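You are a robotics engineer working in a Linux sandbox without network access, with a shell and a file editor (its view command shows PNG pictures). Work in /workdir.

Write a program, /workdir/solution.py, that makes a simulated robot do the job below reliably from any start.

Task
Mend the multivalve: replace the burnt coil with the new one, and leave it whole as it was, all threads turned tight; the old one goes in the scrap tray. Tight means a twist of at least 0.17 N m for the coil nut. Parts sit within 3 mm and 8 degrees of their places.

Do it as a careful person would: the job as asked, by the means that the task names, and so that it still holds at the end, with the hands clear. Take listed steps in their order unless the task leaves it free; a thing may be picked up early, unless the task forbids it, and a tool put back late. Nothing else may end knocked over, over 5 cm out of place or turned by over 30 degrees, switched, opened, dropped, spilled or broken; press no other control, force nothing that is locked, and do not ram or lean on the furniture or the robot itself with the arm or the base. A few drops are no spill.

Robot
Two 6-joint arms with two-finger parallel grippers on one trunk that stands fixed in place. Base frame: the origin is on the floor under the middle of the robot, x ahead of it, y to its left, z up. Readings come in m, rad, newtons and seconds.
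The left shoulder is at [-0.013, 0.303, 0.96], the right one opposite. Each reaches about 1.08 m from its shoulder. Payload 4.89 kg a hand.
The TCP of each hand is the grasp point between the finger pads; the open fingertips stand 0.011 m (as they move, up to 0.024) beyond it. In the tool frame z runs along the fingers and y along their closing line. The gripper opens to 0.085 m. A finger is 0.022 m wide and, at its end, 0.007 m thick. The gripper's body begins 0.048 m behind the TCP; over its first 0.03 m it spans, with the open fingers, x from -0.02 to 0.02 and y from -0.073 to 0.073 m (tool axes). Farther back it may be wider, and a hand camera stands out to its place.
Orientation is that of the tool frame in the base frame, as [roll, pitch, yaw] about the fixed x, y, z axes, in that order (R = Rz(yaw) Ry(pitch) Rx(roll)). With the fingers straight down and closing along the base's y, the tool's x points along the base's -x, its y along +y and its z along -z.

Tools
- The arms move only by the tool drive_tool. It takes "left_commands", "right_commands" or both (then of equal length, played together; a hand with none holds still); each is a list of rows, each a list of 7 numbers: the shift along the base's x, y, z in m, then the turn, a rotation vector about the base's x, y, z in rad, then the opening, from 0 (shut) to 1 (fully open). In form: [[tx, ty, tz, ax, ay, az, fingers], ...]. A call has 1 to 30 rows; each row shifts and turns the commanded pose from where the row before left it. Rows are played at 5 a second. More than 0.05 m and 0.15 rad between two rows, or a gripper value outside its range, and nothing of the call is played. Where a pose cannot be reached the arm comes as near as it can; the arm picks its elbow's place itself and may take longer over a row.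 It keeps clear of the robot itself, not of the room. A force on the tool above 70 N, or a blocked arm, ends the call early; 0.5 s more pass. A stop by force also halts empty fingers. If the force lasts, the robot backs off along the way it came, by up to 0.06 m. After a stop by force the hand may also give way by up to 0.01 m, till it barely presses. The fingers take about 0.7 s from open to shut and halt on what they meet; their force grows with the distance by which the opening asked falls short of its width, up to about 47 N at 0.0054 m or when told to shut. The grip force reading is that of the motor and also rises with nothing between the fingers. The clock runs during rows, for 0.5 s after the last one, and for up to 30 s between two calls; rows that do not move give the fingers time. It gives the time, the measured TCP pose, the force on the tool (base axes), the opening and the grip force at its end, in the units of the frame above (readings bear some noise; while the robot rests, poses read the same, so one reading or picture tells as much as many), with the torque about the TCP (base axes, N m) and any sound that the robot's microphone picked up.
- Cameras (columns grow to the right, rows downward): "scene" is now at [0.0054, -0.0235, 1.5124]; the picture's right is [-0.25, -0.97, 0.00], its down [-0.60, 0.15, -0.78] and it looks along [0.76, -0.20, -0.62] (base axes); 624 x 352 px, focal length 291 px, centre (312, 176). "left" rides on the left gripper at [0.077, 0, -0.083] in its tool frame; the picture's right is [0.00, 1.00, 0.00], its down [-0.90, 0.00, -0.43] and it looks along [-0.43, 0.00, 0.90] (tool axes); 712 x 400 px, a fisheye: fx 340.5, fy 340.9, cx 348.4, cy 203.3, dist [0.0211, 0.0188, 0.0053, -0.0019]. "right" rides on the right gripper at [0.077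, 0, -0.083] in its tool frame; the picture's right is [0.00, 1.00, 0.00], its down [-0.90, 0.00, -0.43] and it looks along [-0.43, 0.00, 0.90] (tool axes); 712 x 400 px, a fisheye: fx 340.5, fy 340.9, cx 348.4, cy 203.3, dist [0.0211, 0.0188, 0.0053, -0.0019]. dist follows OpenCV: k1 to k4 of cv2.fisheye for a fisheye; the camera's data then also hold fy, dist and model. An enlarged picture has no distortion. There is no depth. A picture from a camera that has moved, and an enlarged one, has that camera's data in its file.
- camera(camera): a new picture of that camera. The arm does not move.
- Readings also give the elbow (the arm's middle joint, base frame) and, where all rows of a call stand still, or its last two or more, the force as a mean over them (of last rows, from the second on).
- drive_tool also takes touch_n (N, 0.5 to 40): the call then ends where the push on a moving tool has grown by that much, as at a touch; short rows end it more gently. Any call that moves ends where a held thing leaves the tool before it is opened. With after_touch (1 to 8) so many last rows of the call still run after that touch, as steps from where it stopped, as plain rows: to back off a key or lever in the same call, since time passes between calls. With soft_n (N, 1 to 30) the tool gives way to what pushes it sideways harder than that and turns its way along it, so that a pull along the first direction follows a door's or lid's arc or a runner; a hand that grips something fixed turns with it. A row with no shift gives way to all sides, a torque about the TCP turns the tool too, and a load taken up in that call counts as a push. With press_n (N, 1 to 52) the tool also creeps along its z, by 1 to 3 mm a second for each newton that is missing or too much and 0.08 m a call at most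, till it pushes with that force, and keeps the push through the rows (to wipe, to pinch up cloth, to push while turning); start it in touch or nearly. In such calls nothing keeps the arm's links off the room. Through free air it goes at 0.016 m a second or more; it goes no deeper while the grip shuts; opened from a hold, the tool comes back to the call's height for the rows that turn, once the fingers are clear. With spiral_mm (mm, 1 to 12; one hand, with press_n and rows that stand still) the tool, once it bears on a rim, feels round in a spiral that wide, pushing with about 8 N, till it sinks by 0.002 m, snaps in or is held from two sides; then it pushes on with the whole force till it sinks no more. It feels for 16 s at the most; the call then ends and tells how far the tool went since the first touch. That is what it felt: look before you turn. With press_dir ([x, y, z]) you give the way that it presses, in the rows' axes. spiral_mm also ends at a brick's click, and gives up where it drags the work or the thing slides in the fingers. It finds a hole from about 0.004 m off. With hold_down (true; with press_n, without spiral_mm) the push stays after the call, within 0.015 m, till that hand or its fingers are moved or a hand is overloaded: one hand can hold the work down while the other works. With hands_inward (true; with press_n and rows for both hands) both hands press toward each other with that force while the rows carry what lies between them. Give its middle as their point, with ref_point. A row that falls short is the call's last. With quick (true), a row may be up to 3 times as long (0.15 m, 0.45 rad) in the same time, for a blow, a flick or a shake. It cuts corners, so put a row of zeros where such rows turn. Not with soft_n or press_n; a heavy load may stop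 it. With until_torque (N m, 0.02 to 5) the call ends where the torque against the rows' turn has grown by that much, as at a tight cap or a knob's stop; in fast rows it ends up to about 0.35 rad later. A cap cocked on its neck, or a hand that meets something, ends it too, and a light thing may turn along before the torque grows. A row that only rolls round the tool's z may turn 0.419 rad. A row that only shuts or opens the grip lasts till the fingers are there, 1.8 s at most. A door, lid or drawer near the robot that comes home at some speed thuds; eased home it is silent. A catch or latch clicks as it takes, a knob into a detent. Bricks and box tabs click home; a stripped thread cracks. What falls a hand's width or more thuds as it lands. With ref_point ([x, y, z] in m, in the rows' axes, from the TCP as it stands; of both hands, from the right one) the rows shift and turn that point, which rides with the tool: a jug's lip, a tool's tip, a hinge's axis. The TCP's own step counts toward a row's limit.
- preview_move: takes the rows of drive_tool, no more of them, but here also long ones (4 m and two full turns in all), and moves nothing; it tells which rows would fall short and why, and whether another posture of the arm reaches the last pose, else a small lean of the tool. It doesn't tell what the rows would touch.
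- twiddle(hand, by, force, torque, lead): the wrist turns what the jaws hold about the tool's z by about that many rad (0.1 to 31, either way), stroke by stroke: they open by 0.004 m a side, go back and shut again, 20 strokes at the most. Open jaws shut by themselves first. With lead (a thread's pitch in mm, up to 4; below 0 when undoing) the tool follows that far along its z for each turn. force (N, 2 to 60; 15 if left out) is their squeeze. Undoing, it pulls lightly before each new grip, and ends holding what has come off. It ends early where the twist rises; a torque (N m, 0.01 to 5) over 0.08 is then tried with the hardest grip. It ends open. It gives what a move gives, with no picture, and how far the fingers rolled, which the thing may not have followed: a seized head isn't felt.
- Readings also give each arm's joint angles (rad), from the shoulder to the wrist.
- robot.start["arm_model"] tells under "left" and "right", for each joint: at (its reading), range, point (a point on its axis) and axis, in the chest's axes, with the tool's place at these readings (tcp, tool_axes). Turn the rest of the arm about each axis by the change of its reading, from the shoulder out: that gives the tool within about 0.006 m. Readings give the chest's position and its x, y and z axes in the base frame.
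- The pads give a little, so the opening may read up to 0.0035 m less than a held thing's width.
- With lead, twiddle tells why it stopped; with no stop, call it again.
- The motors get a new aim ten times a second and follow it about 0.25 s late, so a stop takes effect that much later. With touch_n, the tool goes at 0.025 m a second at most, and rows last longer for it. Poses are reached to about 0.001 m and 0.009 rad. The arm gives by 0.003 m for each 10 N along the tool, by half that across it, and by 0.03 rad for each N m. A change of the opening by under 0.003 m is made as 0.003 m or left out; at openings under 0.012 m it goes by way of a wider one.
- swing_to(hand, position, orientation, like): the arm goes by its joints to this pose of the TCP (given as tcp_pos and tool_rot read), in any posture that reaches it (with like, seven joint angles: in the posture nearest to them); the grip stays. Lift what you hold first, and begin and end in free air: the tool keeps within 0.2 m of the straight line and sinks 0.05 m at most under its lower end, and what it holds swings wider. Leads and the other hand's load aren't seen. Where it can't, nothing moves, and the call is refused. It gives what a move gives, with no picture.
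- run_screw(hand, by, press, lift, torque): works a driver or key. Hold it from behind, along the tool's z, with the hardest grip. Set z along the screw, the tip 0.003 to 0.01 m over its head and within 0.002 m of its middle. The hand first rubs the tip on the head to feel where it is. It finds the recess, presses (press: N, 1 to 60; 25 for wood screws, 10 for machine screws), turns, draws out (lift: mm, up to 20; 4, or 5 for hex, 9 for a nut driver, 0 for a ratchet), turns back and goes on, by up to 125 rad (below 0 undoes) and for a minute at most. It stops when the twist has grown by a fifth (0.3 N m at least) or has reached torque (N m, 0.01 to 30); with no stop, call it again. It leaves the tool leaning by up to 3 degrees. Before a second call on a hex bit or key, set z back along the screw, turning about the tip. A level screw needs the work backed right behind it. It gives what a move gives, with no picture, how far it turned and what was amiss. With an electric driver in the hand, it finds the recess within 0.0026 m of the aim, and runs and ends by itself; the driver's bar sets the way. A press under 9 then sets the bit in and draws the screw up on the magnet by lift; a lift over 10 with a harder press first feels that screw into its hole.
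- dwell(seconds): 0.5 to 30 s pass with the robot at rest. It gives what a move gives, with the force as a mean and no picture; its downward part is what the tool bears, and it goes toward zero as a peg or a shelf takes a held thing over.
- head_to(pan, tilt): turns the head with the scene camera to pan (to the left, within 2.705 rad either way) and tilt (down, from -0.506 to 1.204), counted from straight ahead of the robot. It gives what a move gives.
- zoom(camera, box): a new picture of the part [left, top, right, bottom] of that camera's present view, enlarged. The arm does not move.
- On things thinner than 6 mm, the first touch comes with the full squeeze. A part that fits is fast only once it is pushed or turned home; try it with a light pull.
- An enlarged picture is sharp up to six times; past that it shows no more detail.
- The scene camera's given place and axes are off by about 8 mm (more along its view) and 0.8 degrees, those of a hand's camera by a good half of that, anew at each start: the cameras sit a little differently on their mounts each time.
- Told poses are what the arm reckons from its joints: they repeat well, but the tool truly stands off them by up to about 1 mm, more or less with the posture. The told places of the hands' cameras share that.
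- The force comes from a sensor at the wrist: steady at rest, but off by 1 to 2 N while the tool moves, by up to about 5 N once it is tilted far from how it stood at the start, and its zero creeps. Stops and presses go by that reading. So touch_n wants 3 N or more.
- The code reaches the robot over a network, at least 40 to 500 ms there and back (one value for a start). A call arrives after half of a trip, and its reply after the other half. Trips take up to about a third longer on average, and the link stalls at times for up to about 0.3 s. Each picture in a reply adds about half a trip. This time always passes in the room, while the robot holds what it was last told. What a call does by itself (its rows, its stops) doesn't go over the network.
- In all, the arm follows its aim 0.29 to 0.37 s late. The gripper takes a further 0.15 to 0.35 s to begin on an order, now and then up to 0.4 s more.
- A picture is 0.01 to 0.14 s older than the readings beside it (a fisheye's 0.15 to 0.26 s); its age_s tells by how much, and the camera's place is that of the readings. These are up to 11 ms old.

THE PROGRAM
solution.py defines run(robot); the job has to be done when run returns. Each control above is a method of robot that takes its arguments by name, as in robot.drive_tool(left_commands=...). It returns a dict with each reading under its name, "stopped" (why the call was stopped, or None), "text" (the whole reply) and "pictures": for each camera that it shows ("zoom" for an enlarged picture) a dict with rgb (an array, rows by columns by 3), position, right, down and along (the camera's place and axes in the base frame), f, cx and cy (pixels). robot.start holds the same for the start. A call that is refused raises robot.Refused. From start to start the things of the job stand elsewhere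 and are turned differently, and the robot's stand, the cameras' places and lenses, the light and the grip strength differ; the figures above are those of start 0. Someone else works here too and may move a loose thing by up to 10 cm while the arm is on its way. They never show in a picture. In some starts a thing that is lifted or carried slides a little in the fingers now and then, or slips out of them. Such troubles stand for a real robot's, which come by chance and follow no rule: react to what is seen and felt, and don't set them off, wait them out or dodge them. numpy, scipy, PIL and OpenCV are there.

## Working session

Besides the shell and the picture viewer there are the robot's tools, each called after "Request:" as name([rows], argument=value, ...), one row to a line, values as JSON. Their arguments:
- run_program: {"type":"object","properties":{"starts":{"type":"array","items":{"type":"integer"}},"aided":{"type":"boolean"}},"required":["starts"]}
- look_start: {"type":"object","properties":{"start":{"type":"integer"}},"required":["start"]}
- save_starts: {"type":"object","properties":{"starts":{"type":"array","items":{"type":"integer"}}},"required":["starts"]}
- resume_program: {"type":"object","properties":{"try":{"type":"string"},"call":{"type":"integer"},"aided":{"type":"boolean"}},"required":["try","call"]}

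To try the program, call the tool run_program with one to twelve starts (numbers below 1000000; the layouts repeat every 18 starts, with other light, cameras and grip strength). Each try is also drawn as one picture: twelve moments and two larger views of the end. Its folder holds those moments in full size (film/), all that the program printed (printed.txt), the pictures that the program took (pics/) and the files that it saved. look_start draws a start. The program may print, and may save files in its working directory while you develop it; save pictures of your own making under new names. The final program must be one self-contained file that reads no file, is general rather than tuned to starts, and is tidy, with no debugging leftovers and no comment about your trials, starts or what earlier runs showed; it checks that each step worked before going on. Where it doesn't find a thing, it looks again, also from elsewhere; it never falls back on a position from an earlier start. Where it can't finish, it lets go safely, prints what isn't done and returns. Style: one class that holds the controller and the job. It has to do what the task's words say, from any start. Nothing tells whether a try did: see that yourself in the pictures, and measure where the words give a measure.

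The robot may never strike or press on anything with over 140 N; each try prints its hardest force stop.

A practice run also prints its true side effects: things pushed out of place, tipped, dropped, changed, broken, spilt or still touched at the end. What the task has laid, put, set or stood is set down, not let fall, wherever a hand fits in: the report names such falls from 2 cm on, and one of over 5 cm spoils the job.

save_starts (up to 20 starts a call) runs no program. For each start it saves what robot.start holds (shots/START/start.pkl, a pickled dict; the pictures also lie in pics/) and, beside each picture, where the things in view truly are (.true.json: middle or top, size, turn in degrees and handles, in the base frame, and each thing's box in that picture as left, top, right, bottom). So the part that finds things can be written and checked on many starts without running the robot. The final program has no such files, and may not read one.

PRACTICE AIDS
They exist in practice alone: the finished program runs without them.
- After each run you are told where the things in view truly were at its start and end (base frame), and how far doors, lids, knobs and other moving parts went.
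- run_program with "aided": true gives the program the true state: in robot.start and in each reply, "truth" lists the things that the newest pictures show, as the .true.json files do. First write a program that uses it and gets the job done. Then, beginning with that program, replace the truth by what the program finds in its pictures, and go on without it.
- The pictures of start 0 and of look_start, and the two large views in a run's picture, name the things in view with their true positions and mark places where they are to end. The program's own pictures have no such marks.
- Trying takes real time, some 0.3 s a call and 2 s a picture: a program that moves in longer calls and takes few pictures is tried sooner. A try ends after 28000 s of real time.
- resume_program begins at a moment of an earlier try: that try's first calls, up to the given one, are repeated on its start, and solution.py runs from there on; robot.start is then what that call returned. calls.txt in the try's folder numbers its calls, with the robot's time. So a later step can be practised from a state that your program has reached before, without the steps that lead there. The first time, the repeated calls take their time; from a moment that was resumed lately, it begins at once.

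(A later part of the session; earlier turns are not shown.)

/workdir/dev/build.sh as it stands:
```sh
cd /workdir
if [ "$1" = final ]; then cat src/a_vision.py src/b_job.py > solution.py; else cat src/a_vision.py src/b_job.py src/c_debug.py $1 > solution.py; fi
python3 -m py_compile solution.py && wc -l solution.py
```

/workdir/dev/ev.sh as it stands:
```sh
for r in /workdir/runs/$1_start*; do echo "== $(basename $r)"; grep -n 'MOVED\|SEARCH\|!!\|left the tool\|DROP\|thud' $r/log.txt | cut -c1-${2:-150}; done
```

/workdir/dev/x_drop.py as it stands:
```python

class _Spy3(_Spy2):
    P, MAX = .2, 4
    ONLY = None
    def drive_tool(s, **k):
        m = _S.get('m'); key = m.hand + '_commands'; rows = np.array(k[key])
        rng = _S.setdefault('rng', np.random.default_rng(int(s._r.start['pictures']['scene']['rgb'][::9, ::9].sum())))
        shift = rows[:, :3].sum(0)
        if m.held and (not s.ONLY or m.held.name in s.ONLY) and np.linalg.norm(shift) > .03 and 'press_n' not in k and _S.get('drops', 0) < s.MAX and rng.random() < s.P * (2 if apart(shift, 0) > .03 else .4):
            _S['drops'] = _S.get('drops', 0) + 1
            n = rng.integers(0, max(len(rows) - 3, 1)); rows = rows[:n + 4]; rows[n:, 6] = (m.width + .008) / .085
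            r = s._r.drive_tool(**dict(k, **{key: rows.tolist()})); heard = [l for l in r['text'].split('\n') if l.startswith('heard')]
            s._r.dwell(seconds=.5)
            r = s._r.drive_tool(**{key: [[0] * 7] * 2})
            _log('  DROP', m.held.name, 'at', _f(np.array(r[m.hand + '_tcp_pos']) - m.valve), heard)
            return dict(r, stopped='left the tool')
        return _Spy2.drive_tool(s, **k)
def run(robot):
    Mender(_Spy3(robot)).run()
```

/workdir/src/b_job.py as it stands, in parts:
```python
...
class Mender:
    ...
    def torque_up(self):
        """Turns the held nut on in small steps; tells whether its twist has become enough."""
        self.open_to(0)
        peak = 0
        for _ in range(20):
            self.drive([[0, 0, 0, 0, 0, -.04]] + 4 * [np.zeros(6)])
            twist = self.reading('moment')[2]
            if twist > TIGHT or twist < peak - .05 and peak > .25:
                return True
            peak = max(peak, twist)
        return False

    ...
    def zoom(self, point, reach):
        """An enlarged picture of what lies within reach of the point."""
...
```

Request:
run_program(starts=[22,30,31,32,33,34,35,36,37,38,39,40], aided=true)

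```text
start 22: the program ran to its end; ended at 688 s after 353 calls; force stops 0; side effects: none; picture: runs/019_start22/film.png
truly, at the start (base frame, m): coil middle [1.044, 0.145, 0.766], turned 101.0 degrees; sealing collar middle [0.805, 0.268, 0.853], turned -46.0 degrees; coil nut middle [0.805, 0.268, 0.865], turned 93.0 degrees; housing lid middle [0.816, 0.256, 0.853], turned -46.0 degrees; burnt coil middle [0.805, 0.268, 0.834], turned -46.0 degrees; scrap top [0.75, 0.455, 0.755], turned -43.0 degrees; bulb kit box middle [0.626, 0.642, 0.786], turned -41.0 degrees; next turn key middle [0.508, 0.49, 0.778], slid to -0.0 (shut 0.0, open 0.003); back turn key middle [0.476, 0.523, 0.778], slid to -0.0 (shut 0.0, open 0.003); oil filter box middle [0.529, 0.728, 0.801], turned -52.0 degrees; turn call box middle [0.496, 0.503, 0.763], turned -46.0 degrees; till cash key middle [0.735, 0.724, 0.804], slid to -0.0 (shut 0.0, open 0.003); scrap tray middle [0.75, 0.455, 0.763], turned -43.0 degrees; coin middle [0.382, 0.65, 0.756], turned -136.0 degrees; coin middle [0.368, 0.625, 0.756], turned -136.0 degrees; till total key middle [0.77, 0.758, 0.804], slid to -0.0 (shut 0.0, open 0.003)
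truly, at the end (base frame, m): coil middle [0.805, 0.268, 0.834], turned 152.0 degrees; sealing collar middle [0.805, 0.268, 0.853], turned -47.0 degrees; coil nut middle [0.805, 0.268, 0.864], turned 50.0 degrees; housing lid middle [0.816, 0.256, 0.853], turned -46.0 degrees; burnt coil middle [0.749, 0.454, 0.77], turned -31.0 degrees; scrap top [0.75, 0.455, 0.755], turned -43.0 degrees; scrap tray middle [0.75, 0.455, 0.763], turned -43.0 degrees; duster middle [0.638, 0.327, 0.762], its own corners [[0.633, 0.393, 0.754], [0.623, 0.388, 0.759], [0.605, 0.39, 0.76], [0.629, 0.393, 0.772]], 29% lying open; multivalve middle [0.816, 0.256, 0.808], turned -46.0 degrees; bulb kit box middle [0.626, 0.642, 0.786], turned -41.0 degrees; till cash key middle [0.735, 0.724, 0.804], slid to -0.0 (shut 0.0, open 0.003); next turn key middle [0.508, 0.49, 0.778], slid to -0.0 (shut 0.0, open 0.003); till total key middle [0.77, 0.758, 0.804], slid to -0.0 (shut 0.0, open 0.003); turn call box middle [0.496, 0.503, 0.763], turned -46.0 degrees; leaflet middle [1.096, 0.502, 0.883], turned -61.0 degrees; back turn key middle [0.476, 0.523, 0.778], slid to -0.0 (shut 0.0, open 0.003)
truly, parts that move: next turn key slides from 0 (shut) to 3 (open) mm: -0 at the start, -0 to -0 on the way, -0 at the end; back turn key slides from 0 (shut) to 3 (open) mm: -0 at the start, -0 to -0 on the way, -0 at the end; till cash key slides from 0 (shut) to 3 (open) mm: -0 at the start, -0 to -0 on the way, -0 at the end; till total key slides from 0 (shut) to 3 (open) mm: -0 at the start, -0 to -0 on the way, -0 at the end; till void key slides from 0 (shut) to 3 (open) mm: -0 at the start, -0 to -0 on the way, -0 at the end; till no sale key slides from 0 (shut) to 3 (open) mm: -0 at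 the start, -0 to -0 on the way, -0 at the end
The multivalve is mended.

start 30: the program ran to its end; ended at 731 s after 382 calls; force stops 0; side effects: none; picture: runs/019_start30/film.png
truly, at the start (base frame, m): coil middle [0.796, 0.08, 0.768], turned 165.0 degrees; sealing collar middle [0.858, 0.231, 0.856], turned -49.0 degrees; coil nut middle [0.858, 0.231, 0.867], turned -119.0 degrees; housing lid middle [0.87, 0.219, 0.856], turned -49.0 degrees; burnt coil middle [0.858, 0.231, 0.836], turned -49.0 degrees; scrap top [0.813, 0.421, 0.757], turned -46.0 degrees; next turn key middle [0.574, 0.468, 0.78], slid to -0.0 (shut 0.0, open 0.003); back turn key middle [0.544, 0.503, 0.78], slid to -0.0 (shut 0.0, open 0.003); turn call box middle [0.562, 0.481, 0.765], turned -49.0 degrees; duster middle [0.695, 0.299, 0.765], its own corners [[0.693, 0.365, 0.756], [0.683, 0.361, 0.762], [0.665, 0.364, 0.763], [0.69, 0.365, 0.774]], 29% lying open; bulb kit box middle [0.699, 0.613, 0.788], turned -44.0 degrees; scrap tray middle [0.813, 0.421, 0.766], turned -46.0 degrees
truly, at the end (base frame, m): coil middle [0.859, 0.231, 0.836], turned 176.0 degrees; sealing collar middle [0.859, 0.231, 0.856], turned -50.0 degrees; coil nut middle [0.858, 0.231, 0.866], turned -150.0 degrees; housing lid middle [0.87, 0.219, 0.856], turned -49.0 degrees; burnt coil middle [0.815, 0.425, 0.772], turned -34.0 degrees; scrap top [0.813, 0.421, 0.757], turned -46.0 degrees; scrap tray middle [0.813, 0.421, 0.766], turned -46.0 degrees; duster middle [0.695, 0.299, 0.765], its own corners [[0.693, 0.365, 0.756], [0.683, 0.361, 0.762], [0.665, 0.364, 0.763], [0.69, 0.365, 0.774]], 29% lying open; multivalve middle [0.87, 0.219, 0.81], turned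 -49.0 degrees; bulb kit box middle [0.699, 0.613, 0.788], turned -44.0 degrees; till cash key middle [0.812, 0.69, 0.806], slid to -0.0 (shut 0.0, open 0.003); next turn key middle [0.574, 0.468, 0.78], slid to -0.0 (shut 0.0, open 0.003); till total key middle [0.849, 0.722, 0.806], slid to -0.0 (shut 0.0, open 0.003); turn call box middle [0.562, 0.481, 0.765], turned -49.0 degrees; back turn key middle [0.544, 0.503, 0.78], slid to -0.0 (shut 0.0, open 0.003); till void key middle [0.885, 0.753, 0.806], slid to -0.0 (shut 0.0, open 0.003)
truly, parts that move: next turn key slides from 0 (shut) to 3 (open) mm: -0 at the start, -0 to -0 on the way, -0 at the end; back turn key slides from 0 (shut) to 3 (open) mm: -0 at the start, -0 to -0 on the way, -0 at the end; till cash key slides from 0 (shut) to 3 (open) mm: -0 at the start, -0 to -0 on the way, -0 at the end; till total key slides from 0 (shut) to 3 (open) mm: -0 at the start, -0 to -0 on the way, -0 at the end; till void key slides from 0 (shut) to 3 (open) mm: -0 at the start, -0 to -0 on the way, -0 at the end; till no sale key slides from 0 (shut) to 3 (open) mm: -0 at the start, -0 to -0 on the way, -0 at the end
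Trying again to start the nut on its thread: the fingers missed the nut
The multivalve is mended.

start 31: the program ran to its end; ended at 648 s after 353 calls; force stops 0; side effects: none; picture: runs/019_start31/film.png
truly, at the start (base frame, m): coil middle [0.927, -0.363, 0.767], turned -161.0 degrees; sealing collar middle [0.8, -0.299, 0.855], turned -87.0 degrees; coil nut middle [0.8, -0.299, 0.867], turned 54.0 degrees; housing lid middle [0.801, -0.316, 0.854], turned -87.0 degrees; burnt coil middle [0.8, -0.299, 0.835], turned -87.0 degrees; scrap top [0.88, -0.121, 0.756], turned -84.0 degrees
truly, at the end (base frame, m): coil middle [0.8, -0.298, 0.835], turned 127.0 degrees; sealing collar middle [0.799, -0.299, 0.855], turned -87.0 degrees; coil nut middle [0.8, -0.299, 0.865], turned 17.0 degrees; housing lid middle [0.801, -0.316, 0.854], turned -87.0 degrees; burnt coil middle [0.879, -0.128, 0.771], turned -52.0 degrees; scrap top [0.88, -0.121, 0.756], turned -84.0 degrees; scrap tray middle [0.88, -0.121, 0.765], turned -84.0 degrees; duster middle [0.711, -0.146, 0.764], its own corners [[0.75, -0.092, 0.755], [0.74, -0.09, 0.761], [0.727, -0.076, 0.761], [0.748, -0.09, 0.773]], 29% lying open; multivalve middle [0.801, -0.316, 0.809], turned -87.0 degrees; bulb kit box middle [0.907, 0.101, 0.797], turned -174.0 degrees; next turn key middle [0.719, 0.062, 0.779], slid to -0.0 (shut 0.0, open 0.003); turn call box middle [0.718, 0.08, 0.764], turned -87.0 degrees; till cash key middle [1.043, 0.093, 0.805], slid to -0.0 (shut 0.0, open 0.003); back turn key middle [0.716, 0.108, 0.779], slid to -0.0 (shut 0.0, open 0.003); till total key middle [1.091, 0.095, 0.805], slid to -0.0 (shut 0.0, open 0.003); leaflet middle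 [1.186, -0.284, 0.885], turned -79.0 degrees
truly, parts that move: next turn key slides from 0 (shut) to 3 (open) mm: -0 at the start, -0 to -0 on the way, -0 at the end; back turn key slides from 0 (shut) to 3 (open) mm: -0 at the start, -0 to -0 on the way, -0 at the end; till cash key slides from 0 (shut) to 3 (open) mm: -0 at the start, -0 to -0 on the way, -0 at the end; till total key slides from 0 (shut) to 3 (open) mm: -0 at the start, -0 to -0 on the way, -0 at the end
The multivalve is mended.

start 32: the program ran to its end; ended at 688 s after 349 calls; force stops 0; side effects: none; picture: runs/019_start32/film.png
truly, at the start (base frame, m): coil middle [0.913, 0.142, 0.784], turned -142.0 degrees; housing lid middle [0.878, 0.298, 0.871], turned -40.0 degrees; scrap top [0.789, 0.488, 0.773], turned -37.0 degrees; bulb kit box middle [0.646, 0.66, 0.814], turned 54.0 degrees; oil filter box middle [0.539, 0.735, 0.819], turned -46.0 degrees; back turn key middle [0.51, 0.525, 0.796], slid to -0.0 (shut 0.0, open 0.003); next turn key middle [0.546, 0.496, 0.796], slid to -0.0 (shut 0.0, open 0.003); turn call box middle [0.532, 0.507, 0.781], turned -40.0 degrees; coin middle [0.402, 0.641, 0.774], turned -130.0 degrees; coin middle [0.391, 0.614, 0.774], turned -130.0 degrees; till cash key middle [0.745, 0.754, 0.822], slid to -0.0 (shut 0.0, open 0.003); coin dish middle [0.378, 0.635, 0.778], turned -130.0 degrees; coin middle [0.362, 0.616, 0.774], turned -130.0 degrees
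truly, at the end (base frame, m): coil middle [0.865, 0.308, 0.852], turned -137.0 degrees; sealing collar middle [0.865, 0.309, 0.871], turned -40.0 degrees; coil nut middle [0.865, 0.309, 0.882], turned 135.0 degrees; housing lid middle [0.878, 0.298, 0.871], turned -39.0 degrees; burnt coil middle [0.792, 0.492, 0.788], turned -25.0 degrees; scrap top [0.789, 0.488, 0.773], turned -37.0 degrees; scrap tray middle [0.789, 0.488, 0.781], turned -37.0 degrees; bulb kit box middle [0.646, 0.66, 0.814], turned 54.0 degrees; duster middle [0.692, 0.348, 0.781], its own corners [[0.68, 0.413, 0.772], [0.671, 0.408, 0.777], [0.652, 0.408, 0.778], [0.677, 0.413, 0.79]], 29% lying open; multivalve middle [0.878, 0.298, 0.826], turned -40.0 degrees; till cash key middle [0.745, 0.754, 0.822], slid to -0.0 (shut 0.0, open 0.003); next turn key middle [0.546, 0.496, 0.796], slid to -0.0 (shut 0.0, open 0.003); till total key middle [0.775, 0.791, 0.822], slid to -0.0 (shut 0.0, open 0.003); turn call box middle [0.532, 0.507, 0.781], turned -40.0 degrees; leaflet middle [1.106, 0.645, 0.902], turned -28.0 degrees; back turn key middle [0.51, 0.525, 0.796], slid to -0.0 (shut 0.0, open 0.003)
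truly, parts that move: back turn key slides from 0 (shut) to 3 (open) mm: -0 at the start, -0 to -0 on the way, -0 at the end; next turn key slides from 0 (shut) to 3 (open) mm: -0 at the start, -0 to -0 on the way, -0 at the end; till cash key slides from 0 (shut) to 3 (open) mm: -0 at the start, -0 to -0 on the way, -0 at the end; till total key slides from 0 (shut) to 3 (open) mm: -0 at the start, -0 to -0 on the way, -0 at the end; till void key slides from 0 (shut) to 3 (open) mm: -0 at the start, -0 to -0 on the way, -0 at the end; till no sale key slides from 0 (shut) to 3 (open) mm: -0 at the start, -0 to -0 on the way, -0 at the end
The multivalve is mended.

start 33: the program ran to its end; ended at 798 s after 377 calls; force stops 0; side effects: none; picture: runs/019_start33/film.png
truly, at the start (base frame, m): coil middle [0.969, 0.049, 0.779], turned 120.0 degrees; sealing collar middle [0.816, 0.236, 0.867], turned -50.0 degrees; coil nut middle [0.816, 0.236, 0.877], turned -50.0 degrees; housing lid middle [0.827, 0.223, 0.866], turned -50.0 degrees; burnt coil middle [0.816, 0.236, 0.847], turned -50.0 degrees; scrap top [0.775, 0.426, 0.768], turned -47.0 degrees; next turn key middle [0.537, 0.479, 0.791], slid to -0.0 (shut 0.0, open 0.003); back turn key middle [0.507, 0.514, 0.791], slid to -0.0 (shut 0.0, open 0.003); turn call box middle [0.525, 0.492, 0.776], turned -50.0 degrees
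truly, at the end (base frame, m): coil middle [0.816, 0.235, 0.847], turned 175.0 degrees; sealing collar middle [0.816, 0.236, 0.867], turned -53.0 degrees; coil nut middle [0.816, 0.236, 0.877], turned 126.0 degrees; housing lid middle [0.827, 0.223, 0.866], turned -51.0 degrees; burnt coil middle [0.779, 0.428, 0.783], turned -149.0 degrees; scrap top [0.775, 0.426, 0.768], turned -47.0 degrees; scrap tray middle [0.775, 0.426, 0.777], turned -47.0 degrees; duster middle [0.654, 0.307, 0.776], its own corners [[0.654, 0.373, 0.767], [0.643, 0.369, 0.773], [0.625, 0.372, 0.774], [0.65, 0.373, 0.785]], 29% lying open; multivalve middle [0.827, 0.223, 0.821], turned -50.0 degrees; bulb kit box middle [0.665, 0.621, 0.799], turned -45.0 degrees; till cash key middle [0.78, 0.696, 0.817], slid to -0.0 (shut 0.0, open 0.003); next turn key middle [0.537, 0.479, 0.791], slid to -0.0 (shut 0.0, open 0.003); leaflet middle [1.113, 0.434, 0.897], turned -49.0 degrees; till total key middle [0.817, 0.726, 0.817], slid to -0.0 (shut 0.0, open 0.003); turn call box middle [0.525, 0.492, 0.776], turned -50.0 degrees; back turn key middle [0.507, 0.514, 0.791], slid to -0.0 (shut 0.0, open 0.003)
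truly, parts that move: next turn key slides from 0 (shut) to 3 (open) mm: -0 at the start, -0 to -0 on the way, -0 at the end; back turn key slides from 0 (shut) to 3 (open) mm: -0 at the start, -0 to -0 on the way, -0 at the end; till cash key slides from 0 (shut) to 3 (open) mm: -0 at the start, -0 to -0 on the way, -0 at the end; till total key slides from 0 (shut) to 3 (open) mm: -0 at the start, -0 to -0 on the way, -0 at the end; till void key slides from 0 (shut) to 3 (open) mm: -0 at the start, -0 to -0 on the way, -0 at the end; till no sale key slides from 0 (shut) to 3 (open) mm: -0 at the start, -0 to -0 on the way, -0 at the end
The multivalve is mended.

start 34: the program ran to its end; ended at 678 s after 329 calls; force stops 0; side effects: none; picture: runs/019_start34/film.png
truly, at the start (base frame, m): coil middle [0.921, 0.105, 0.782], turned 49.0 degrees; sealing collar middle [0.83, 0.306, 0.87], turned -40.0 degrees; coil nut middle [0.83, 0.306, 0.882], turned 46.0 degrees; housing lid middle [0.843, 0.295, 0.87], turned -40.0 degrees; burnt coil middle [0.83, 0.306, 0.85], turned -40.0 degrees; scrap top [0.755, 0.486, 0.771], turned -37.0 degrees; next turn key middle [0.512, 0.494, 0.794], slid to -0.0 (shut 0.0, open 0.003); back turn key middle [0.477, 0.524, 0.794], slid to -0.0 (shut 0.0, open 0.003); turn call box middle [0.498, 0.506, 0.779], turned -40.0 degrees; duster middle [0.658, 0.347, 0.779], its own corners [[0.646, 0.412, 0.77], [0.637, 0.406, 0.776], [0.618, 0.406, 0.777], [0.643, 0.412, 0.788]], 29% lying open; bulb kit box middle [0.612, 0.658, 0.802], turned -35.0 degrees; scrap tray middle [0.755, 0.486, 0.78], turned -37.0 degrees
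truly, at the end (base frame, m): coil middle [0.831, 0.307, 0.85], turned 62.0 degrees; sealing collar middle [0.831, 0.306, 0.87], turned -41.0 degrees; coil nut middle [0.83, 0.306, 0.88], turned 8.0 degrees; housing lid middle [0.843, 0.295, 0.87], turned -40.0 degrees; burnt coil middle [0.756, 0.485, 0.786], turned -24.0 degrees; scrap top [0.755, 0.486, 0.771], turned -37.0 degrees; scrap tray middle [0.755, 0.486, 0.78], turned -37.0 degrees; duster middle [0.658, 0.347, 0.779], its own corners [[0.646, 0.412, 0.77], [0.637, 0.406, 0.776], [0.618, 0.406, 0.777], [0.643, 0.412, 0.788]], 29% lying open; multivalve middle [0.843, 0.295, 0.824], turned -40.0 degrees; bulb kit box middle [0.612, 0.658, 0.802], turned -35.0 degrees; till cash key middle [0.712, 0.752, 0.82], slid to -0.0 (shut 0.0, open 0.003); next turn key middle [0.512, 0.494, 0.794], slid to -0.0 (shut 0.0, open 0.003); till total key middle [0.743, 0.789, 0.82], slid to -0.0 (shut 0.0, open 0.003); turn call box middle [0.498, 0.506, 0.779], turned -40.0 degrees; leaflet middle [1.101, 0.549, 0.9], turned -43.0 degrees; back turn key middle [0.477, 0.524, 0.794], slid to -0.0 (shut 0.0, open 0.003)
truly, parts that move: next turn key slides from 0 (shut) to 3 (open) mm: -0 at the start, -0 to -0 on the way, -0 at the end; back turn key slides from 0 (shut) to 3 (open) mm: -0 at the start, -0 to -0 on the way, -0 at the end; till cash key slides from 0 (shut) to 3 (open) mm: -0 at the start, -0 to -0 on the way, -0 at the end; till total key slides from 0 (shut) to 3 (open) mm: -0 at the start, -0 to -0 on the way, -0 at the end; till void key slides from 0 (shut) to 3 (open) mm: -0 at the start, -0 to -0 on the way, -0 at the end; till no sale key slides from 0 (shut) to 3 (open) mm: -0 at the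 start, -0 to -0 on the way, -0 at the end
The multivalve is mended.

start 35: the program ran to its end; ended at 775 s after 351 calls; force stops 0; side effects: none; picture: runs/019_start35/film.png
truly, at the start (base frame, m): coil middle [0.656, 0.215, 0.783], turned 178.0 degrees; sealing collar middle [0.708, 0.347, 0.87], turned -52.0 degrees; coil nut middle [0.708, 0.347, 0.881], turned -52.0 degrees; housing lid middle [0.719, 0.334, 0.87], turned -52.0 degrees; burnt coil middle [0.708, 0.347, 0.851], turned -52.0 degrees; scrap top [0.671, 0.539, 0.772], turned -49.0 degrees; next turn key middle [0.435, 0.596, 0.795], slid to -0.0 (shut 0.0, open 0.003); back turn key middle [0.406, 0.632, 0.795], slid to -0.0 (shut 0.0, open 0.003); turn call box middle [0.423, 0.61, 0.78], turned -52.0 degrees; bulb kit box middle [0.566, 0.736, 0.813], turned -138.0 degrees; duster middle [0.548, 0.422, 0.779], its own corners [[0.549, 0.488, 0.771], [0.539, 0.484, 0.776], [0.521, 0.488, 0.777], [0.546, 0.489, 0.789]], 29% lying open; oil filter box middle [0.477, 0.832, 0.818], turned -58.0 degrees
truly, at the end (base frame, m): coil middle [0.709, 0.348, 0.851], turned -171.0 degrees; sealing collar middle [0.708, 0.347, 0.87], turned -54.0 degrees; coil nut middle [0.708, 0.347, 0.881], turned 110.0 degrees; housing lid middle [0.719, 0.334, 0.87], turned -52.0 degrees; burnt coil middle [0.671, 0.539, 0.787], turned -34.0 degrees; scrap top [0.671, 0.539, 0.772], turned -49.0 degrees; scrap tray middle [0.671, 0.539, 0.78], turned -49.0 degrees; bulb kit box middle [0.566, 0.736, 0.813], turned -138.0 degrees; duster middle [0.548, 0.422, 0.779], its own corners [[0.549, 0.488, 0.771], [0.539, 0.484, 0.776], [0.521, 0.488, 0.777], [0.546, 0.489, 0.789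]], 29% lying open; multivalve middle [0.719, 0.334, 0.825], turned -52.0 degrees; till cash key middle [0.683, 0.808, 0.821], slid to -0.0 (shut 0.0, open 0.003); next turn key middle [0.435, 0.596, 0.795], slid to -0.0 (shut 0.0, open 0.003); till total key middle [0.72, 0.838, 0.821], slid to -0.0 (shut 0.0, open 0.003); leaflet middle [1.014, 0.526, 0.9], turned -58.0 degrees; turn call box middle [0.423, 0.61, 0.78], turned -52.0 degrees; back turn key middle [0.406, 0.632, 0.795], slid to -0.0 (shut 0.0, open 0.003)
truly, parts that move: next turn key slides from 0 (shut) to 3 (open) mm: -0 at the start, -0 to -0 on the way, -0 at the end; back turn key slides from 0 (shut) to 3 (open) mm: -0 at the start, -0 to -0 on the way, -0 at the end; till cash key slides from 0 (shut) to 3 (open) mm: -0 at the start, -0 to -0 on the way, -0 at the end; till total key slides from 0 (shut) to 3 (open) mm: -0 at the start, -0 to -0 on the way, -0 at the end; till void key slides from 0 (shut) to 3 (open) mm: -0 at the start, -0 to -0 on the way, -0 at the end
The multivalve is mended.

start 36: the program ran to its end; ended at 741 s after 359 calls; force stops 0; side effects: none; picture: runs/019_start36/film.png
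truly, at the start (base frame, m): coil middle [0.827, -0.485, 0.777], turned -51.0 degrees; sealing collar middle [0.809, -0.305, 0.865], turned -87.0 degrees; coil nut middle [0.809, -0.305, 0.875], turned -87.0 degrees; housing lid middle [0.81, -0.322, 0.864], turned -87.0 degrees; burnt coil middle [0.809, -0.305, 0.845], turned -87.0 degrees; scrap top [0.89, -0.127, 0.766], turned -84.0 degrees; next turn key middle [0.729, 0.056, 0.789], slid to -0.0 (shut 0.0, open 0.003); back turn key middle [0.726, 0.102, 0.789], slid to -0.0 (shut 0.0, open 0.003); turn call box middle [0.728, 0.074, 0.774], turned -87.0 degrees; duster middle [0.721, -0.152, 0.774], its own corners [[0.76, -0.098, 0.765], [0.75, -0.095, 0.771], [0.737, -0.082, 0.772], [0.758, -0.096, 0.783]], 29% lying open
truly, at the end (base frame, m): coil middle [0.81, -0.305, 0.845], turned -38.0 degrees; sealing collar middle [0.81, -0.305, 0.865], turned -89.0 degrees; coil nut middle [0.81, -0.305, 0.875], turned 96.0 degrees; housing lid middle [0.811, -0.322, 0.864], turned -83.0 degrees; burnt coil middle [0.888, -0.133, 0.781], turned -52.0 degrees; scrap top [0.89, -0.127, 0.766], turned -84.0 degrees; scrap tray middle [0.89, -0.127, 0.775], turned -84.0 degrees; duster middle [0.721, -0.152, 0.774], its own corners [[0.76, -0.098, 0.765], [0.75, -0.095, 0.771], [0.737, -0.082, 0.772], [0.758, -0.096, 0.783]], 29% lying open; multivalve middle [0.811, -0.322, 0.819], turned -87.0 degrees; next turn key middle [0.729, 0.056, 0.789], slid to -0.0 (shut 0.0, open 0.003); bulb kit box middle [0.917, 0.095, 0.797], turned -82.0 degrees; turn call box middle [0.728, 0.074, 0.774], turned -87.0 degrees; back turn key middle [0.726, 0.102, 0.789], slid to -0.0 (shut 0.0, open 0.003); till cash key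 middle [1.054, 0.087, 0.815], slid to -0.0 (shut 0.0, open 0.003); leaflet middle [1.172, -0.306, 0.895], turned -88.0 degrees; till total key middle [1.102, 0.089, 0.815], slid to -0.0 (shut 0.0, open 0.003)
truly, parts that move: next turn key slides from 0 (shut) to 3 (open) mm: -0 at the start, -0 to -0 on the way, -0 at the end; back turn key slides from 0 (shut) to 3 (open) mm: -0 at the start, -0 to -0 on the way, -0 at the end; till cash key slides from 0 (shut) to 3 (open) mm: -0 at the start, -0 to -0 on the way, -0 at the end; till total key slides from 0 (shut) to 3 (open) mm: -0 at the start, -0 to -0 on the way, -0 at the end; till void key slides from 0 (shut) to 3 (open) mm: -0 at the start, -0 to -0 on the way, -0 at the end
The multivalve is mended.

start 37: the program ran to its end; ended at 796 s after 397 calls; force stops 0; side effects: none; picture: runs/019_start37/film.png
truly, at the start (base frame, m): coil middle [0.888, 0.186, 0.778], turned -142.0 degrees; sealing collar middle [0.778, 0.364, 0.866], turned -42.0 degrees; coil nut middle [0.778, 0.364, 0.877], turned -141.0 degrees; housing lid middle [0.79, 0.353, 0.865], turned -42.0 degrees; burnt coil middle [0.778, 0.364, 0.846], turned -42.0 degrees; scrap top [0.708, 0.546, 0.767], turned -39.0 degrees; next turn key middle [0.464, 0.561, 0.79], slid to -0.0 (shut 0.0, open 0.003); duster middle [0.607, 0.41, 0.775], its own corners [[0.596, 0.475, 0.766], [0.587, 0.469, 0.772], [0.568, 0.47, 0.773], [0.593, 0.475, 0.784]], 29% lying open; back turn key middle [0.43, 0.592, 0.79], slid to -0.0 (shut 0.0, open 0.003); turn call box middle [0.451, 0.573, 0.775], turned -42.0 degrees; scrap tray middle [0.708, 0.546, 0.776], turned -39.0 degrees; bulb kit box middle [0.569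, 0.722, 0.798], turned -37.0 degrees
truly, at the end (base frame, m): coil middle [0.778, 0.364, 0.846], turned -136.0 degrees; sealing collar middle [0.778, 0.364, 0.866], turned -41.0 degrees; coil nut middle [0.777, 0.364, 0.876], turned 102.0 degrees; housing lid middle [0.79, 0.353, 0.865], turned -42.0 degrees; burnt coil middle [0.708, 0.547, 0.782], turned -25.0 degrees; scrap top [0.708, 0.546, 0.767], turned -39.0 degrees; scrap tray middle [0.708, 0.546, 0.776], turned -39.0 degrees; duster middle [0.607, 0.41, 0.775], its own corners [[0.596, 0.475, 0.766], [0.587, 0.469, 0.772], [0.568, 0.47, 0.773], [0.593, 0.475, 0.784]], 29% lying open; multivalve middle [0.79, 0.353, 0.82], turned -41.0 degrees; bulb kit box middle [0.569, 0.722, 0.798], turned -37.0 degrees; till cash key middle [0.672, 0.813, 0.816], slid to -0.0 (shut 0.0, open 0.003); next turn key middle [0.464, 0.561, 0.79], slid to -0.0 (shut 0.0, open 0.003); till total key middle [0.703, 0.849, 0.816], slid to -0.0 (shut 0.0, open 0.003); turn call box middle [0.451, 0.573, 0.775], turned -42.0 degrees; back turn key middle [0.43, 0.592, 0.79], slid to -0.0 (shut 0.0, open 0.003); leaflet middle [1.041, 0.689, 0.896], turned -38.0 degrees
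truly, parts that move: next turn key slides from 0 (shut) to 3 (open) mm: -0 at the start, -0 to -0 on the way, -0 at the end; back turn key slides from 0 (shut) to 3 (open) mm: -0 at the start, -0 to -0 on the way, -0 at the end; till cash key slides from 0 (shut) to 3 (open) mm: -0 at the start, -0 to -0 on the way, -0 at the end; till total key slides from 0 (shut) to 3 (open) mm: -0 at the start, -0 to -0 on the way, -0 at the end; till void key slides from 0 (shut) to 3 (open) mm: -0 at the start, -0 to -0 on the way, -0 at the end; till no sale key slides from 0 (shut) to 3 (open) mm: -0 at the start, -0 to -0 on the way, -0 at the end
Trying again to start the nut on its thread: the nut slipped out of the fingers
Trying again to start the nut on its thread: the nut slipped out of the fingers
The multivalve is mended.

start 38: the program ran to its end; ended at 735 s after 388 calls; force stops 0; side effects: none; picture: runs/019_start38/film.png
truly, at the start (base frame, m): coil middle [1.018, 0.132, 0.771], turned 167.0 degrees; housing lid middle [0.874, 0.2, 0.858], turned -51.0 degrees; burnt coil middle [0.864, 0.213, 0.839], turned -51.0 degrees; scrap top [0.823, 0.404, 0.76], turned -48.0 degrees; next turn key middle [0.585, 0.457, 0.783], slid to -0.0 (shut 0.0, open 0.003); back turn key middle [0.556, 0.493, 0.783], slid to -0.0 (shut 0.0, open 0.003); turn call box middle [0.574, 0.471, 0.768], turned -51.0 degrees; bulb kit box middle [0.714, 0.6, 0.791], turned -46.0 degrees; duster middle [0.702, 0.285, 0.767], its own corners [[0.702, 0.351, 0.759], [0.692, 0.347, 0.764], [0.674, 0.351, 0.765], [0.698, 0.352, 0.777]], 29% lying open; oil filter box middle [0.624, 0.694, 0.806], turned -57.0 degrees
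truly, at the end (base frame, m): coil middle [0.864, 0.213, 0.839], turned 148.0 degrees; sealing collar middle [0.864, 0.213, 0.858], turned -51.0 degrees; coil nut middle [0.864, 0.213, 0.869], turned 123.0 degrees; housing lid middle [0.874, 0.2, 0.858], turned -50.0 degrees; burnt coil middle [0.826, 0.406, 0.775], turned -13.0 degrees; scrap top [0.823, 0.404, 0.76], turned -48.0 degrees; scrap tray middle [0.823, 0.404, 0.768], turned -48.0 degrees; multivalve middle [0.874, 0.2, 0.813], turned -51.0 degrees; duster middle [0.702, 0.285, 0.767], its own corners [[0.702, 0.351, 0.759], [0.692, 0.347, 0.764], [0.674, 0.351, 0.765], [0.698, 0.352, 0.777]], 29% lying open; bulb kit box middle [0.714, 0.6, 0.791], turned -46.0 degrees; till cash key middle [0.829, 0.674, 0.809], slid to -0.0 (shut 0.0, open 0.003); next turn key middle [0.585, 0.457, 0.783], slid to -0.0 (shut 0.0, open 0.003); till total key middle [0.866, 0.704, 0.809], slid to -0.0 (shut 0.0, open 0.003); turn call box middle [0.574, 0.471, 0.768], turned -51.0 degrees; back turn key middle [0.556, 0.493, 0.783], slid to -0.0 (shut 0.0, open 0.003); leaflet middle [1.188, 0.398, 0.888], turned -54.0 degrees
truly, parts that move: next turn key slides from 0 (shut) to 3 (open) mm: -0 at the start, -0 to -0 on the way, -0 at the end; back turn key slides from 0 (shut) to 3 (open) mm: -0 at the start, -0 to -0 on the way, -0 at the end; till cash key slides from 0 (shut) to 3 (open) mm: -0 at the start, -0 to -0 on the way, -0 at the end; till total key slides from 0 (shut) to 3 (open) mm: -0 at the start, -0 to -0 on the way, -0 at the end; till void key slides from 0 (shut) to 3 (open) mm: -0 at the start, -0 to -0 on the way, -0 at the end
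The multivalve is mended.

start 39: the program ran to its end; ended at 661 s after 348 calls; force stops 0; side effects: none; picture: runs/019_start39/film.png
truly, at the start (base frame, m): coil middle [0.945, -0.419, 0.784], turned 60.0 degrees; sealing collar middle [0.81, -0.289, 0.872], turned -84.0 degrees; coil nut middle [0.81, -0.289, 0.883], turned 98.0 degrees; housing lid middle [0.812, -0.306, 0.872], turned -84.0 degrees; burnt coil middle [0.81, -0.289, 0.852], turned -84.0 degrees; scrap top [0.88, -0.107, 0.773], turned -81.0 degrees
truly, at the end (base frame, m): coil middle [0.81, -0.288, 0.852], turned 102.0 degrees; sealing collar middle [0.81, -0.289, 0.872], turned -85.0 degrees; coil nut middle [0.81, -0.289, 0.882], turned -3.0 degrees; housing lid middle [0.812, -0.306, 0.872], turned -81.0 degrees; burnt coil middle [0.881, -0.114, 0.788], turned -69.0 degrees; scrap top [0.88, -0.107, 0.773], turned -81.0 degrees; scrap tray middle [0.88, -0.107, 0.782], turned -81.0 degrees; duster middle [0.713, -0.141, 0.781], its own corners [[0.749, -0.085, 0.772], [0.738, -0.083, 0.778], [0.725, -0.07, 0.779], [0.746, -0.083, 0.79]], 29% lying open; multivalve middle [0.812, -0.306, 0.826], turned -84.0 degrees; next turn key middle [0.709, 0.067, 0.796], slid to -0.0 (shut 0.0, open 0.003); bulb kit box middle [0.894, 0.117, 0.804], turned -79.0 degrees; turn call box middle [0.707, 0.085, 0.781], turned -84.0 degrees; back turn key middle [0.704, 0.113, 0.796], slid to -0.0 (shut 0.0, open 0.003); till cash key middle [1.031, 0.116, 0.822], slid to -0.0 (shut 0.0, open 0.003); leaflet middle [1.166, -0.235, 0.902], turned -94.0 degrees; till total key middle [1.079, 0.121, 0.822], slid to -0.0 (shut 0.0, open 0.003)
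truly, parts that move: next turn key slides from 0 (shut) to 3 (open) mm: -0 at the start, -0 to -0 on the way, -0 at the end; back turn key slides from 0 (shut) to 3 (open) mm: -0 at the start, -0 to -0 on the way, -0 at the end; till cash key slides from 0 (shut) to 3 (open) mm: -0 at the start, -0 to -0 on the way, -0 at the end; till total key slides from 0 (shut) to 3 (open) mm: -0 at the start, -0 to -0 on the way, -0 at the end; till void key slides from 0 (shut) to 3 (open) mm: -0 at the start, -0 to -0 on the way, -0 at the end
The multivalve is mended.

start 40: the program ran to its end; ended at 754 s after 393 calls; force stops 0; side effects: none; picture: runs/019_start40/film.png
truly, at the start (base frame, m): coil middle [1.044, 0.145, 0.766], turned 101.0 degrees; sealing collar middle [0.804, 0.268, 0.853], turned -46.0 degrees; coil nut middle [0.804, 0.268, 0.865], turned 93.0 degrees; housing lid middle [0.816, 0.256, 0.853], turned -46.0 degrees; burnt coil middle [0.804, 0.268, 0.834], turned -46.0 degrees; scrap top [0.749, 0.455, 0.755], turned -43.0 degrees; next turn key middle [0.508, 0.49, 0.778], slid to -0.0 (shut 0.0, open 0.003); back turn key middle [0.476, 0.523, 0.778], slid to -0.0 (shut 0.0, open 0.003); bulb kit box middle [0.626, 0.642, 0.786], turned -41.0 degrees; turn call box middle [0.496, 0.503, 0.763], turned -46.0 degrees; oil filter box middle [0.529, 0.729, 0.801], turned -52.0 degrees; scrap tray middle [0.749, 0.455, 0.763], turned -43.0 degrees; duster middle [0.638, 0.327, 0.762], its own corners [[0.633, 0.393, 0.754], [0.623, 0.388, 0.759], [0.604, 0.391, 0.76], [0.629, 0.393, 0.772]], 29% lying open; till cash key middle [0.735, 0.724, 0.804], slid to -0.0 (shut 0.0, open 0.003); coin middle [0.368, 0.625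, 0.756], turned -136.0 degrees; coin middle [0.382, 0.651, 0.756], turned -136.0 degrees
truly, at the end (base frame, m): coil middle [0.804, 0.269, 0.834], turned 106.0 degrees; sealing collar middle [0.804, 0.269, 0.853], turned -49.0 degrees; coil nut middle [0.805, 0.268, 0.864], turned 48.0 degrees; housing lid middle [0.816, 0.256, 0.853], turned -46.0 degrees; burnt coil middle [0.753, 0.458, 0.77], turned -30.0 degrees; scrap top [0.749, 0.455, 0.755], turned -43.0 degrees; scrap tray middle [0.749, 0.455, 0.763], turned -43.0 degrees; duster middle [0.638, 0.327, 0.762], its own corners [[0.633, 0.393, 0.754], [0.623, 0.388, 0.759], [0.604, 0.391, 0.76], [0.629, 0.393, 0.772]], 29% lying open; multivalve middle [0.816, 0.256, 0.808], turned -46.0 degrees; bulb kit box middle [0.626, 0.642, 0.786], turned -41.0 degrees; till cash key middle [0.735, 0.724, 0.804], slid to -0.0 (shut 0.0, open 0.003); next turn key middle [0.508, 0.49, 0.778], slid to -0.0 (shut 0.0, open 0.003); till total key middle [0.77, 0.758, 0.804], slid to -0.0 (shut 0.0, open 0.003); turn call box middle [0.496, 0.503, 0.763], turned -46.0 degrees; leaflet middle [1.096, 0.502, 0.883], turned -61.0 degrees; back turn key middle [0.476, 0.523, 0.778], slid to -0.0 (shut 0.0, open 0.003)
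truly, parts that move: next turn key slides from 0 (shut) to 3 (open) mm: -0 at the start, -0 to -0 on the way, -0 at the end; back turn key slides from 0 (shut) to 3 (open) mm: -0 at the start, -0 to -0 on the way, -0 at the end; till cash key slides from 0 (shut) to 3 (open) mm: -0 at the start, -0 to -0 on the way, -0 at the end; till total key slides from 0 (shut) to 3 (open) mm: -0 at the start, -0 to -0 on the way, -0 at the end; till void key slides from 0 (shut) to 3 (open) mm: -0 at the start, -0 to -0 on the way, -0 at the end; till no sale key slides from 0 (shut) to 3 (open) mm: -0 at the start, -0 to -0 on the way, -0 at the end
The multivalve is mended.
```

```bash
cd /workdir && sh dev/ev.sh 019 | grep -v 'MOVED coin'
```

```text
== 019_start22
== 019_start30
307:  !! grasp Retry('the fingers missed the nut')
308:  !! fit Retry('the fingers missed the nut')
316:  MOVED coil nut [0.689, 0.429, 0.759] -> [0.729, 0.47, 0.759] tilt 0
318:SEARCH nut t=458
== 019_start31
222:  MOVED coil [0.927, -0.363, 0.767] -> [0.942, -0.444, 0.767] tilt 0
224:SEARCH new coil t=309
== 019_start32
== 019_start33
32:SEARCH new coil t=53
== 019_start34
== 019_start35
== 019_start36
== 019_start37
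288:      STOP stopped in row 6 (left hand): the held thing left the tool; the commanded pose is now the measured one 
290:SEARCH nut t=428
300:  !! fit Retry('the nut slipped out of the fingers')
317:      STOP stopped in row 7 (left hand): the held thing left the tool; the commanded pose is now the measured one 
319:SEARCH nut t=491
328:  !! fit Retry('the nut slipped out of the fingers')
== 019_start38
== 019_start39
== 019_start40
```

```bash
cd /workdir && for r in runs/01[89]_start*; do echo -n "$(basename $r): "; sed -n '/^TORQUE_UP/,/^PLAN_GRASP/p' $r/log.txt | grep -o 'Mz [-0-9.]*\|TORQUE_UP\|heard.*' | sed 's/Mz //' | tr '\n' ' ' | cut -c1-130; echo; done; sed -n 28,45p runs/019_start33/log.txt | grep -v '^      ' | cut -c1-140; grep -h ' tray ' runs/01[89]_*/log.txt | awk '{print $2}' | sort | head -12 | tr '\n' ' '
```

```text
018_start18: TORQUE_UP 0.04 0.10 0.15 0.12 0.14 0.27 0.27 0.24 0.23 0.15 0.00 

018_start19: TORQUE_UP 0.01 0.12 0.14 0.20 0.21 0.27 0.32 0.01 

018_start20: TORQUE_UP 0.06 0.19 0.14 0.30 0.28 0.21 -0.01 

018_start21: TORQUE_UP 0.00 0.12 0.18 0.17 0.24 0.34 0.02 

018_start22: 
018_start23: TORQUE_UP 0.03 0.19 0.13 0.26 0.21 0.00 

018_start24: TORQUE_UP 0.08 0.14 0.26 0.27 0.29 0.29 0.18 -0.01 

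018_start25: TORQUE_UP 0.00 0.19 0.19 0.24 0.19 0.25 0.18 0.14 0.12 0.09 0.07 0.04 0.06 -0.05 -0.03 -0.08 -0.13 -0.04 0.06 0.16 0.21 -0.01 -0.0

018_start26: TORQUE_UP -0.02 0.17 0.24 0.26 0.30 0.34 0.02 

018_start27: TORQUE_UP 0.00 0.10 0.11 0.16 0.23 0.26 0.30 0.36 0.01 

018_start28: TORQUE_UP 0.02 0.12 0.15 0.22 0.25 0.29 0.31 0.01 

018_start29: TORQUE_UP 0.08 0.14 0.25 0.16 0.18 0.22 0.37 0.04 

019_start22: TORQUE_UP 0.09 0.11 0.17 0.29 0.37 -0.01 

019_start30: TORQUE_UP 0.01 0.07 0.10 0.20 0.23 0.25 0.37 -0.01 

019_start31: TORQUE_UP 0.15 0.28 0.28 0.31 0.00 

019_start32: TORQUE_UP 0.05 0.13 0.23 0.16 0.28 0.21 0.03 

019_start33: TORQUE_UP 0.04 0.16 0.13 0.11 0.26 0.24 0.27 0.30 0.26 0.26 0.19 0.01 

019_start34: TORQUE_UP 0.08 0.15 0.15 0.21 0.27 0.21 0.00 

019_start35: TORQUE_UP 0.11 0.16 0.15 0.18 0.29 0.22 0.00 

019_start36: TORQUE_UP 0.09 0.19 0.24 0.20 0.26 0.21 0.00 

019_start37: TORQUE_UP -0.16 -0.02 0.18 0.24 0.24 0.29 0.39 0.01 

019_start38: TORQUE_UP -0.02 0.08 0.12 0.20 0.30 0.34 -0.03 

019_start39: TORQUE_UP 0.05 0.10 0.12 0.14 0.25 0.28 0.31 -0.01 

019_start40: TORQUE_UP -0.01 0.12 0.18 0.21 0.22 0.23 0.15 0.12 0.14 0.09 0.13 0.04 0.07 -0.05 -0.06 -0.13 -0.17 -0.09 0.11 0.30 0.26 0.01 0.01

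CALIBRATE  t=53
  mount [2.1 2.6 -5.8 -3.2 9.0 1.9] knob [826.6 222.8 897.9]
    tray 0.38 [774.6 424.8 788.8] ERR [-0.4 -1.2]
SEARCH new coil t=53
    wide#13
    see#14 new coil 0.61 [969.6 49.5 779.5] d [1.0 0.7 0.7] ax [0.002 -0.002 1.000] ERR [0.6 0.5 0.5] tilt 0 yaw 120.0 0.7s
    wide#15
    see#16 new coil 0.57 [969.9 50.4 779.5] d [0.3 0.9 0.0] ax [0.002 -0.001 1.000] ERR [0.9 1.4 0.5] tilt 0 yaw 120.0 0.5s
PARK lid t=68
PLAN_GRASP lid t=68
  yaw-heading 0.00 lean 0.00
0.32 0.32 0.32 0.33 0.33 0.33 0.34 0.34 0.34 0.34 0.34 0.35 
```

```bash
cd /workdir && sed -i 's/if twist > TIGHT or twist < peak - .05 and peak > .25:/if twist > TIGHT or twist < peak - .1 and peak > .22:/' src/b_job.py && sed -n '/^TORQUE_UP/,/^PLAN_GRASP/p' runs/019_start36/log.txt | cut -c1-120; awk '$2>660 && $2<690' runs/019_start36/calls.txt | cut -c1-60 | tr '\n' ';'
```

```text
TORQUE_UP  t=649
      650.7 n2 [0.0 0.0 0.0] at [809.4 -305.2 893.4] [-1.932 0.002] F [-0.1 -0.4 0.3] Mz 0.09 w 24.4 g 35 
      652.6 n5 [0.0 0.0 0.0] at [809.4 -305.2 893.4] [-1.971 0.002] F [-0.8 -0.2 0.9] Mz 0.19 w 24.4 g 35 
      654.4 n5 [0.0 0.0 0.0] at [809.4 -305.2 893.4] [-2.009 0.002] F [-0.5 -0.5 1.3] Mz 0.24 w 24.4 g 34 
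      656.3 n5 [0.0 0.0 0.0] at [809.4 -305.2 893.4] [-2.048 0.002] F [0.4 -1.0 -0.5] Mz 0.20 w 24.4 g 34 
      658.2 n5 [0.0 0.0 0.0] at [809.5 -305.2 893.3] [-2.086 0.002] F [-0.4 0.3 0.5] Mz 0.26 w 24.8 g 35 
      660.1 n5 [0.0 0.0 0.0] at [809.5 -305.1 893.3] [-2.124 0.002] F [0.7 -0.2 0.1] Mz 0.21 w 24.8 g 35 
      662.0 n2 [0.0 0.0 0.0] at [809.5 -305.1 893.3] [-2.135 0.002] F [0.3 0.3 -0.1] Mz 0.00 w 36.8 g 0 
PLAN_GRASP nut t=662
320 660.1 s drive_tool;321 662.0 s drive_tool;322 663.5 s drive_tool;323 669.3 s drive_tool;324 671.0 s drive_tool;325 671.2 s zoom;326 676.3 s drive_tool;327 679.0 s drive_tool;328 680.3 s drive_tool;329 682.0 s drive_tool;330 682.2 s zoom;331 684.5 s drive_tool;332 687.4 s drive_tool;333 688.7 s drive_tool;334 689.9 s drive_tool;
```

```bash
cd /workdir && cat > solution.py <<'E'
import numpy as np
def run(robot):
    def d(rows, **k): return robot.drive_tool(right_commands=rows, **k)
    def yaw():
        r = robot.zoom(camera='right', box=[250, 100, 450, 300])
        return [(t['yaw'], t['centre'][2]) for t in r['truth'] if t['name'] == 'coil nut']
    print('start', yaw())
    for sign in (-1, 1):
        for i in range(8):
            d([[0]*7]*2)
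            r = d([[0,0,0,0,0,sign*.03,0]] + 4*[[0]*7])
            print(sign, i, 'Mz %.2f w %.4f' % (r['right_moment'][2], r['right_grip_width']), yaw())
        d([[0]*6+[.43]]*2)
        if sign < 0: d([[0,0,0,0,0,.1,.43]]*4)
E
```

```text
(no output)
```

Request:
resume_program(try="019_start36", call=321, aided=true)

```text
start 36: the program ran to its end; ended at 725 s after 52 calls; force stops 0; side effects: none; picture: runs/020_start36/film.png
truly, at the start (base frame, m): coil middle [0.827, -0.485, 0.777], turned -51.0 degrees; sealing collar middle [0.809, -0.305, 0.865], turned -87.0 degrees; coil nut middle [0.809, -0.305, 0.875], turned -87.0 degrees; housing lid middle [0.81, -0.322, 0.864], turned -87.0 degrees; burnt coil middle [0.809, -0.305, 0.845], turned -87.0 degrees; scrap top [0.89, -0.127, 0.766], turned -84.0 degrees; next turn key middle [0.729, 0.056, 0.789], slid to -0.0 (shut 0.0, open 0.003); back turn key middle [0.726, 0.102, 0.789], slid to -0.0 (shut 0.0, open 0.003); turn call box middle [0.728, 0.074, 0.774], turned -87.0 degrees; duster middle [0.721, -0.152, 0.774], its own corners [[0.76, -0.098, 0.765], [0.75, -0.095, 0.771], [0.737, -0.082, 0.772], [0.758, -0.096, 0.783]], 29% lying open
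truly, at the end (base frame, m): coil middle [0.81, -0.305, 0.845], turned -37.0 degrees; sealing collar middle [0.81, -0.305, 0.865], turned -88.0 degrees; coil nut middle [0.81, -0.305, 0.875], turned 102.0 degrees; housing lid middle [0.841, 0.008, 0.802], turned -61.0 degrees; burnt coil middle [0.888, -0.133, 0.781], turned -52.0 degrees; scrap top [0.89, -0.127, 0.766], turned -84.0 degrees; multivalve middle [0.81, -0.322, 0.819], turned -87.0 degrees; duster middle [0.721, -0.152, 0.774], its own corners [[0.76, -0.098, 0.765], [0.75, -0.095, 0.771], [0.737, -0.082, 0.772], [0.758, -0.096, 0.783]], 29% lying open; scrap tray middle [0.89, -0.127, 0.775], turned -84.0 degrees; leaflet middle [1.172, -0.306, 0.895], turned -88.0 degrees; next turn key middle [0.729, 0.056, 0.789], slid to -0.0 (shut 0.0, open 0.003); turn call box middle [0.728, 0.074, 0.774], turned -87.0 degrees; bulb kit box middle [0.917, 0.095, 0.797], turned -82.0 degrees; back turn key middle [0.726, 0.102, 0.789], slid to -0.0 (shut 0.0, open 0.003)
truly, parts that move: next turn key slides from 0 (shut) to 3 (open) mm: -0 at the start, -0 to -0 on the way, -0 at the end; back turn key slides from 0 (shut) to 3 (open) mm: -0 at the start, -0 to -0 on the way, -0 at the end; till cash key slides from 0 (shut) to 3 (open) mm: -0 at the start, -0 to -0 on the way, -0 at the end; till total key slides from 0 (shut) to 3 (open) mm: -0 at the start, -0 to -0 on the way, -0 at the end; till void key slides from 0 (shut) to 3 (open) mm: -0 at the start, -0 to -0 on the way, -0 at the end
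start [(96.0, 0.875)]
-1 0 Mz 0.19 w 0.0248 [(96.0, 0.875)]
-1 1 Mz 0.17 w 0.0248 [(96.0, 0.875)]
-1 2 Mz 0.21 w 0.0248 [(95.0, 0.875)]
-1 3 Mz 0.16 w 0.0248 [(95.0, 0.875)]
-1 4 Mz 0.15 w 0.0248 [(95.0, 0.875)]
-1 5 Mz 0.15 w 0.0248 [(95.0, 0.875)]
-1 6 Mz 0.11 w 0.0248 [(95.0, 0.875)]
-1 7 Mz 0.09 w 0.0248 [(94.0, 0.875)]
1 0 Mz 0.10 w 0.0236 [(94.0, 0.875)]
1 1 Mz -0.05 w 0.0232 [(94.0, 0.875)]
1 2 Mz -0.12 w 0.0232 [(95.0, 0.875)]
1 3 Mz -0.22 w 0.0232 [(95.0, 0.875)]
1 4 Mz -0.24 w 0.0232 [(96.0, 0.875)]
1 5 Mz -0.21 w 0.0232 [(98.0, 0.875)]
1 6 Mz -0.20 w 0.0232 [(99.0, 0.875)]
1 7 Mz -0.12 w 0.0232 [(101.0, 0.875)]
```

```bash
cd /workdir && sed -i "s/    ONLY = None/    ONLY = ('nut', 'collar', 'new coil', 'burnt coil')/; s/P, MAX = .2, 4/P, MAX = .2, 5/" dev/x_drop.py && sh dev/build.sh dev/x_drop.py
```

```text
1215 solution.py
```

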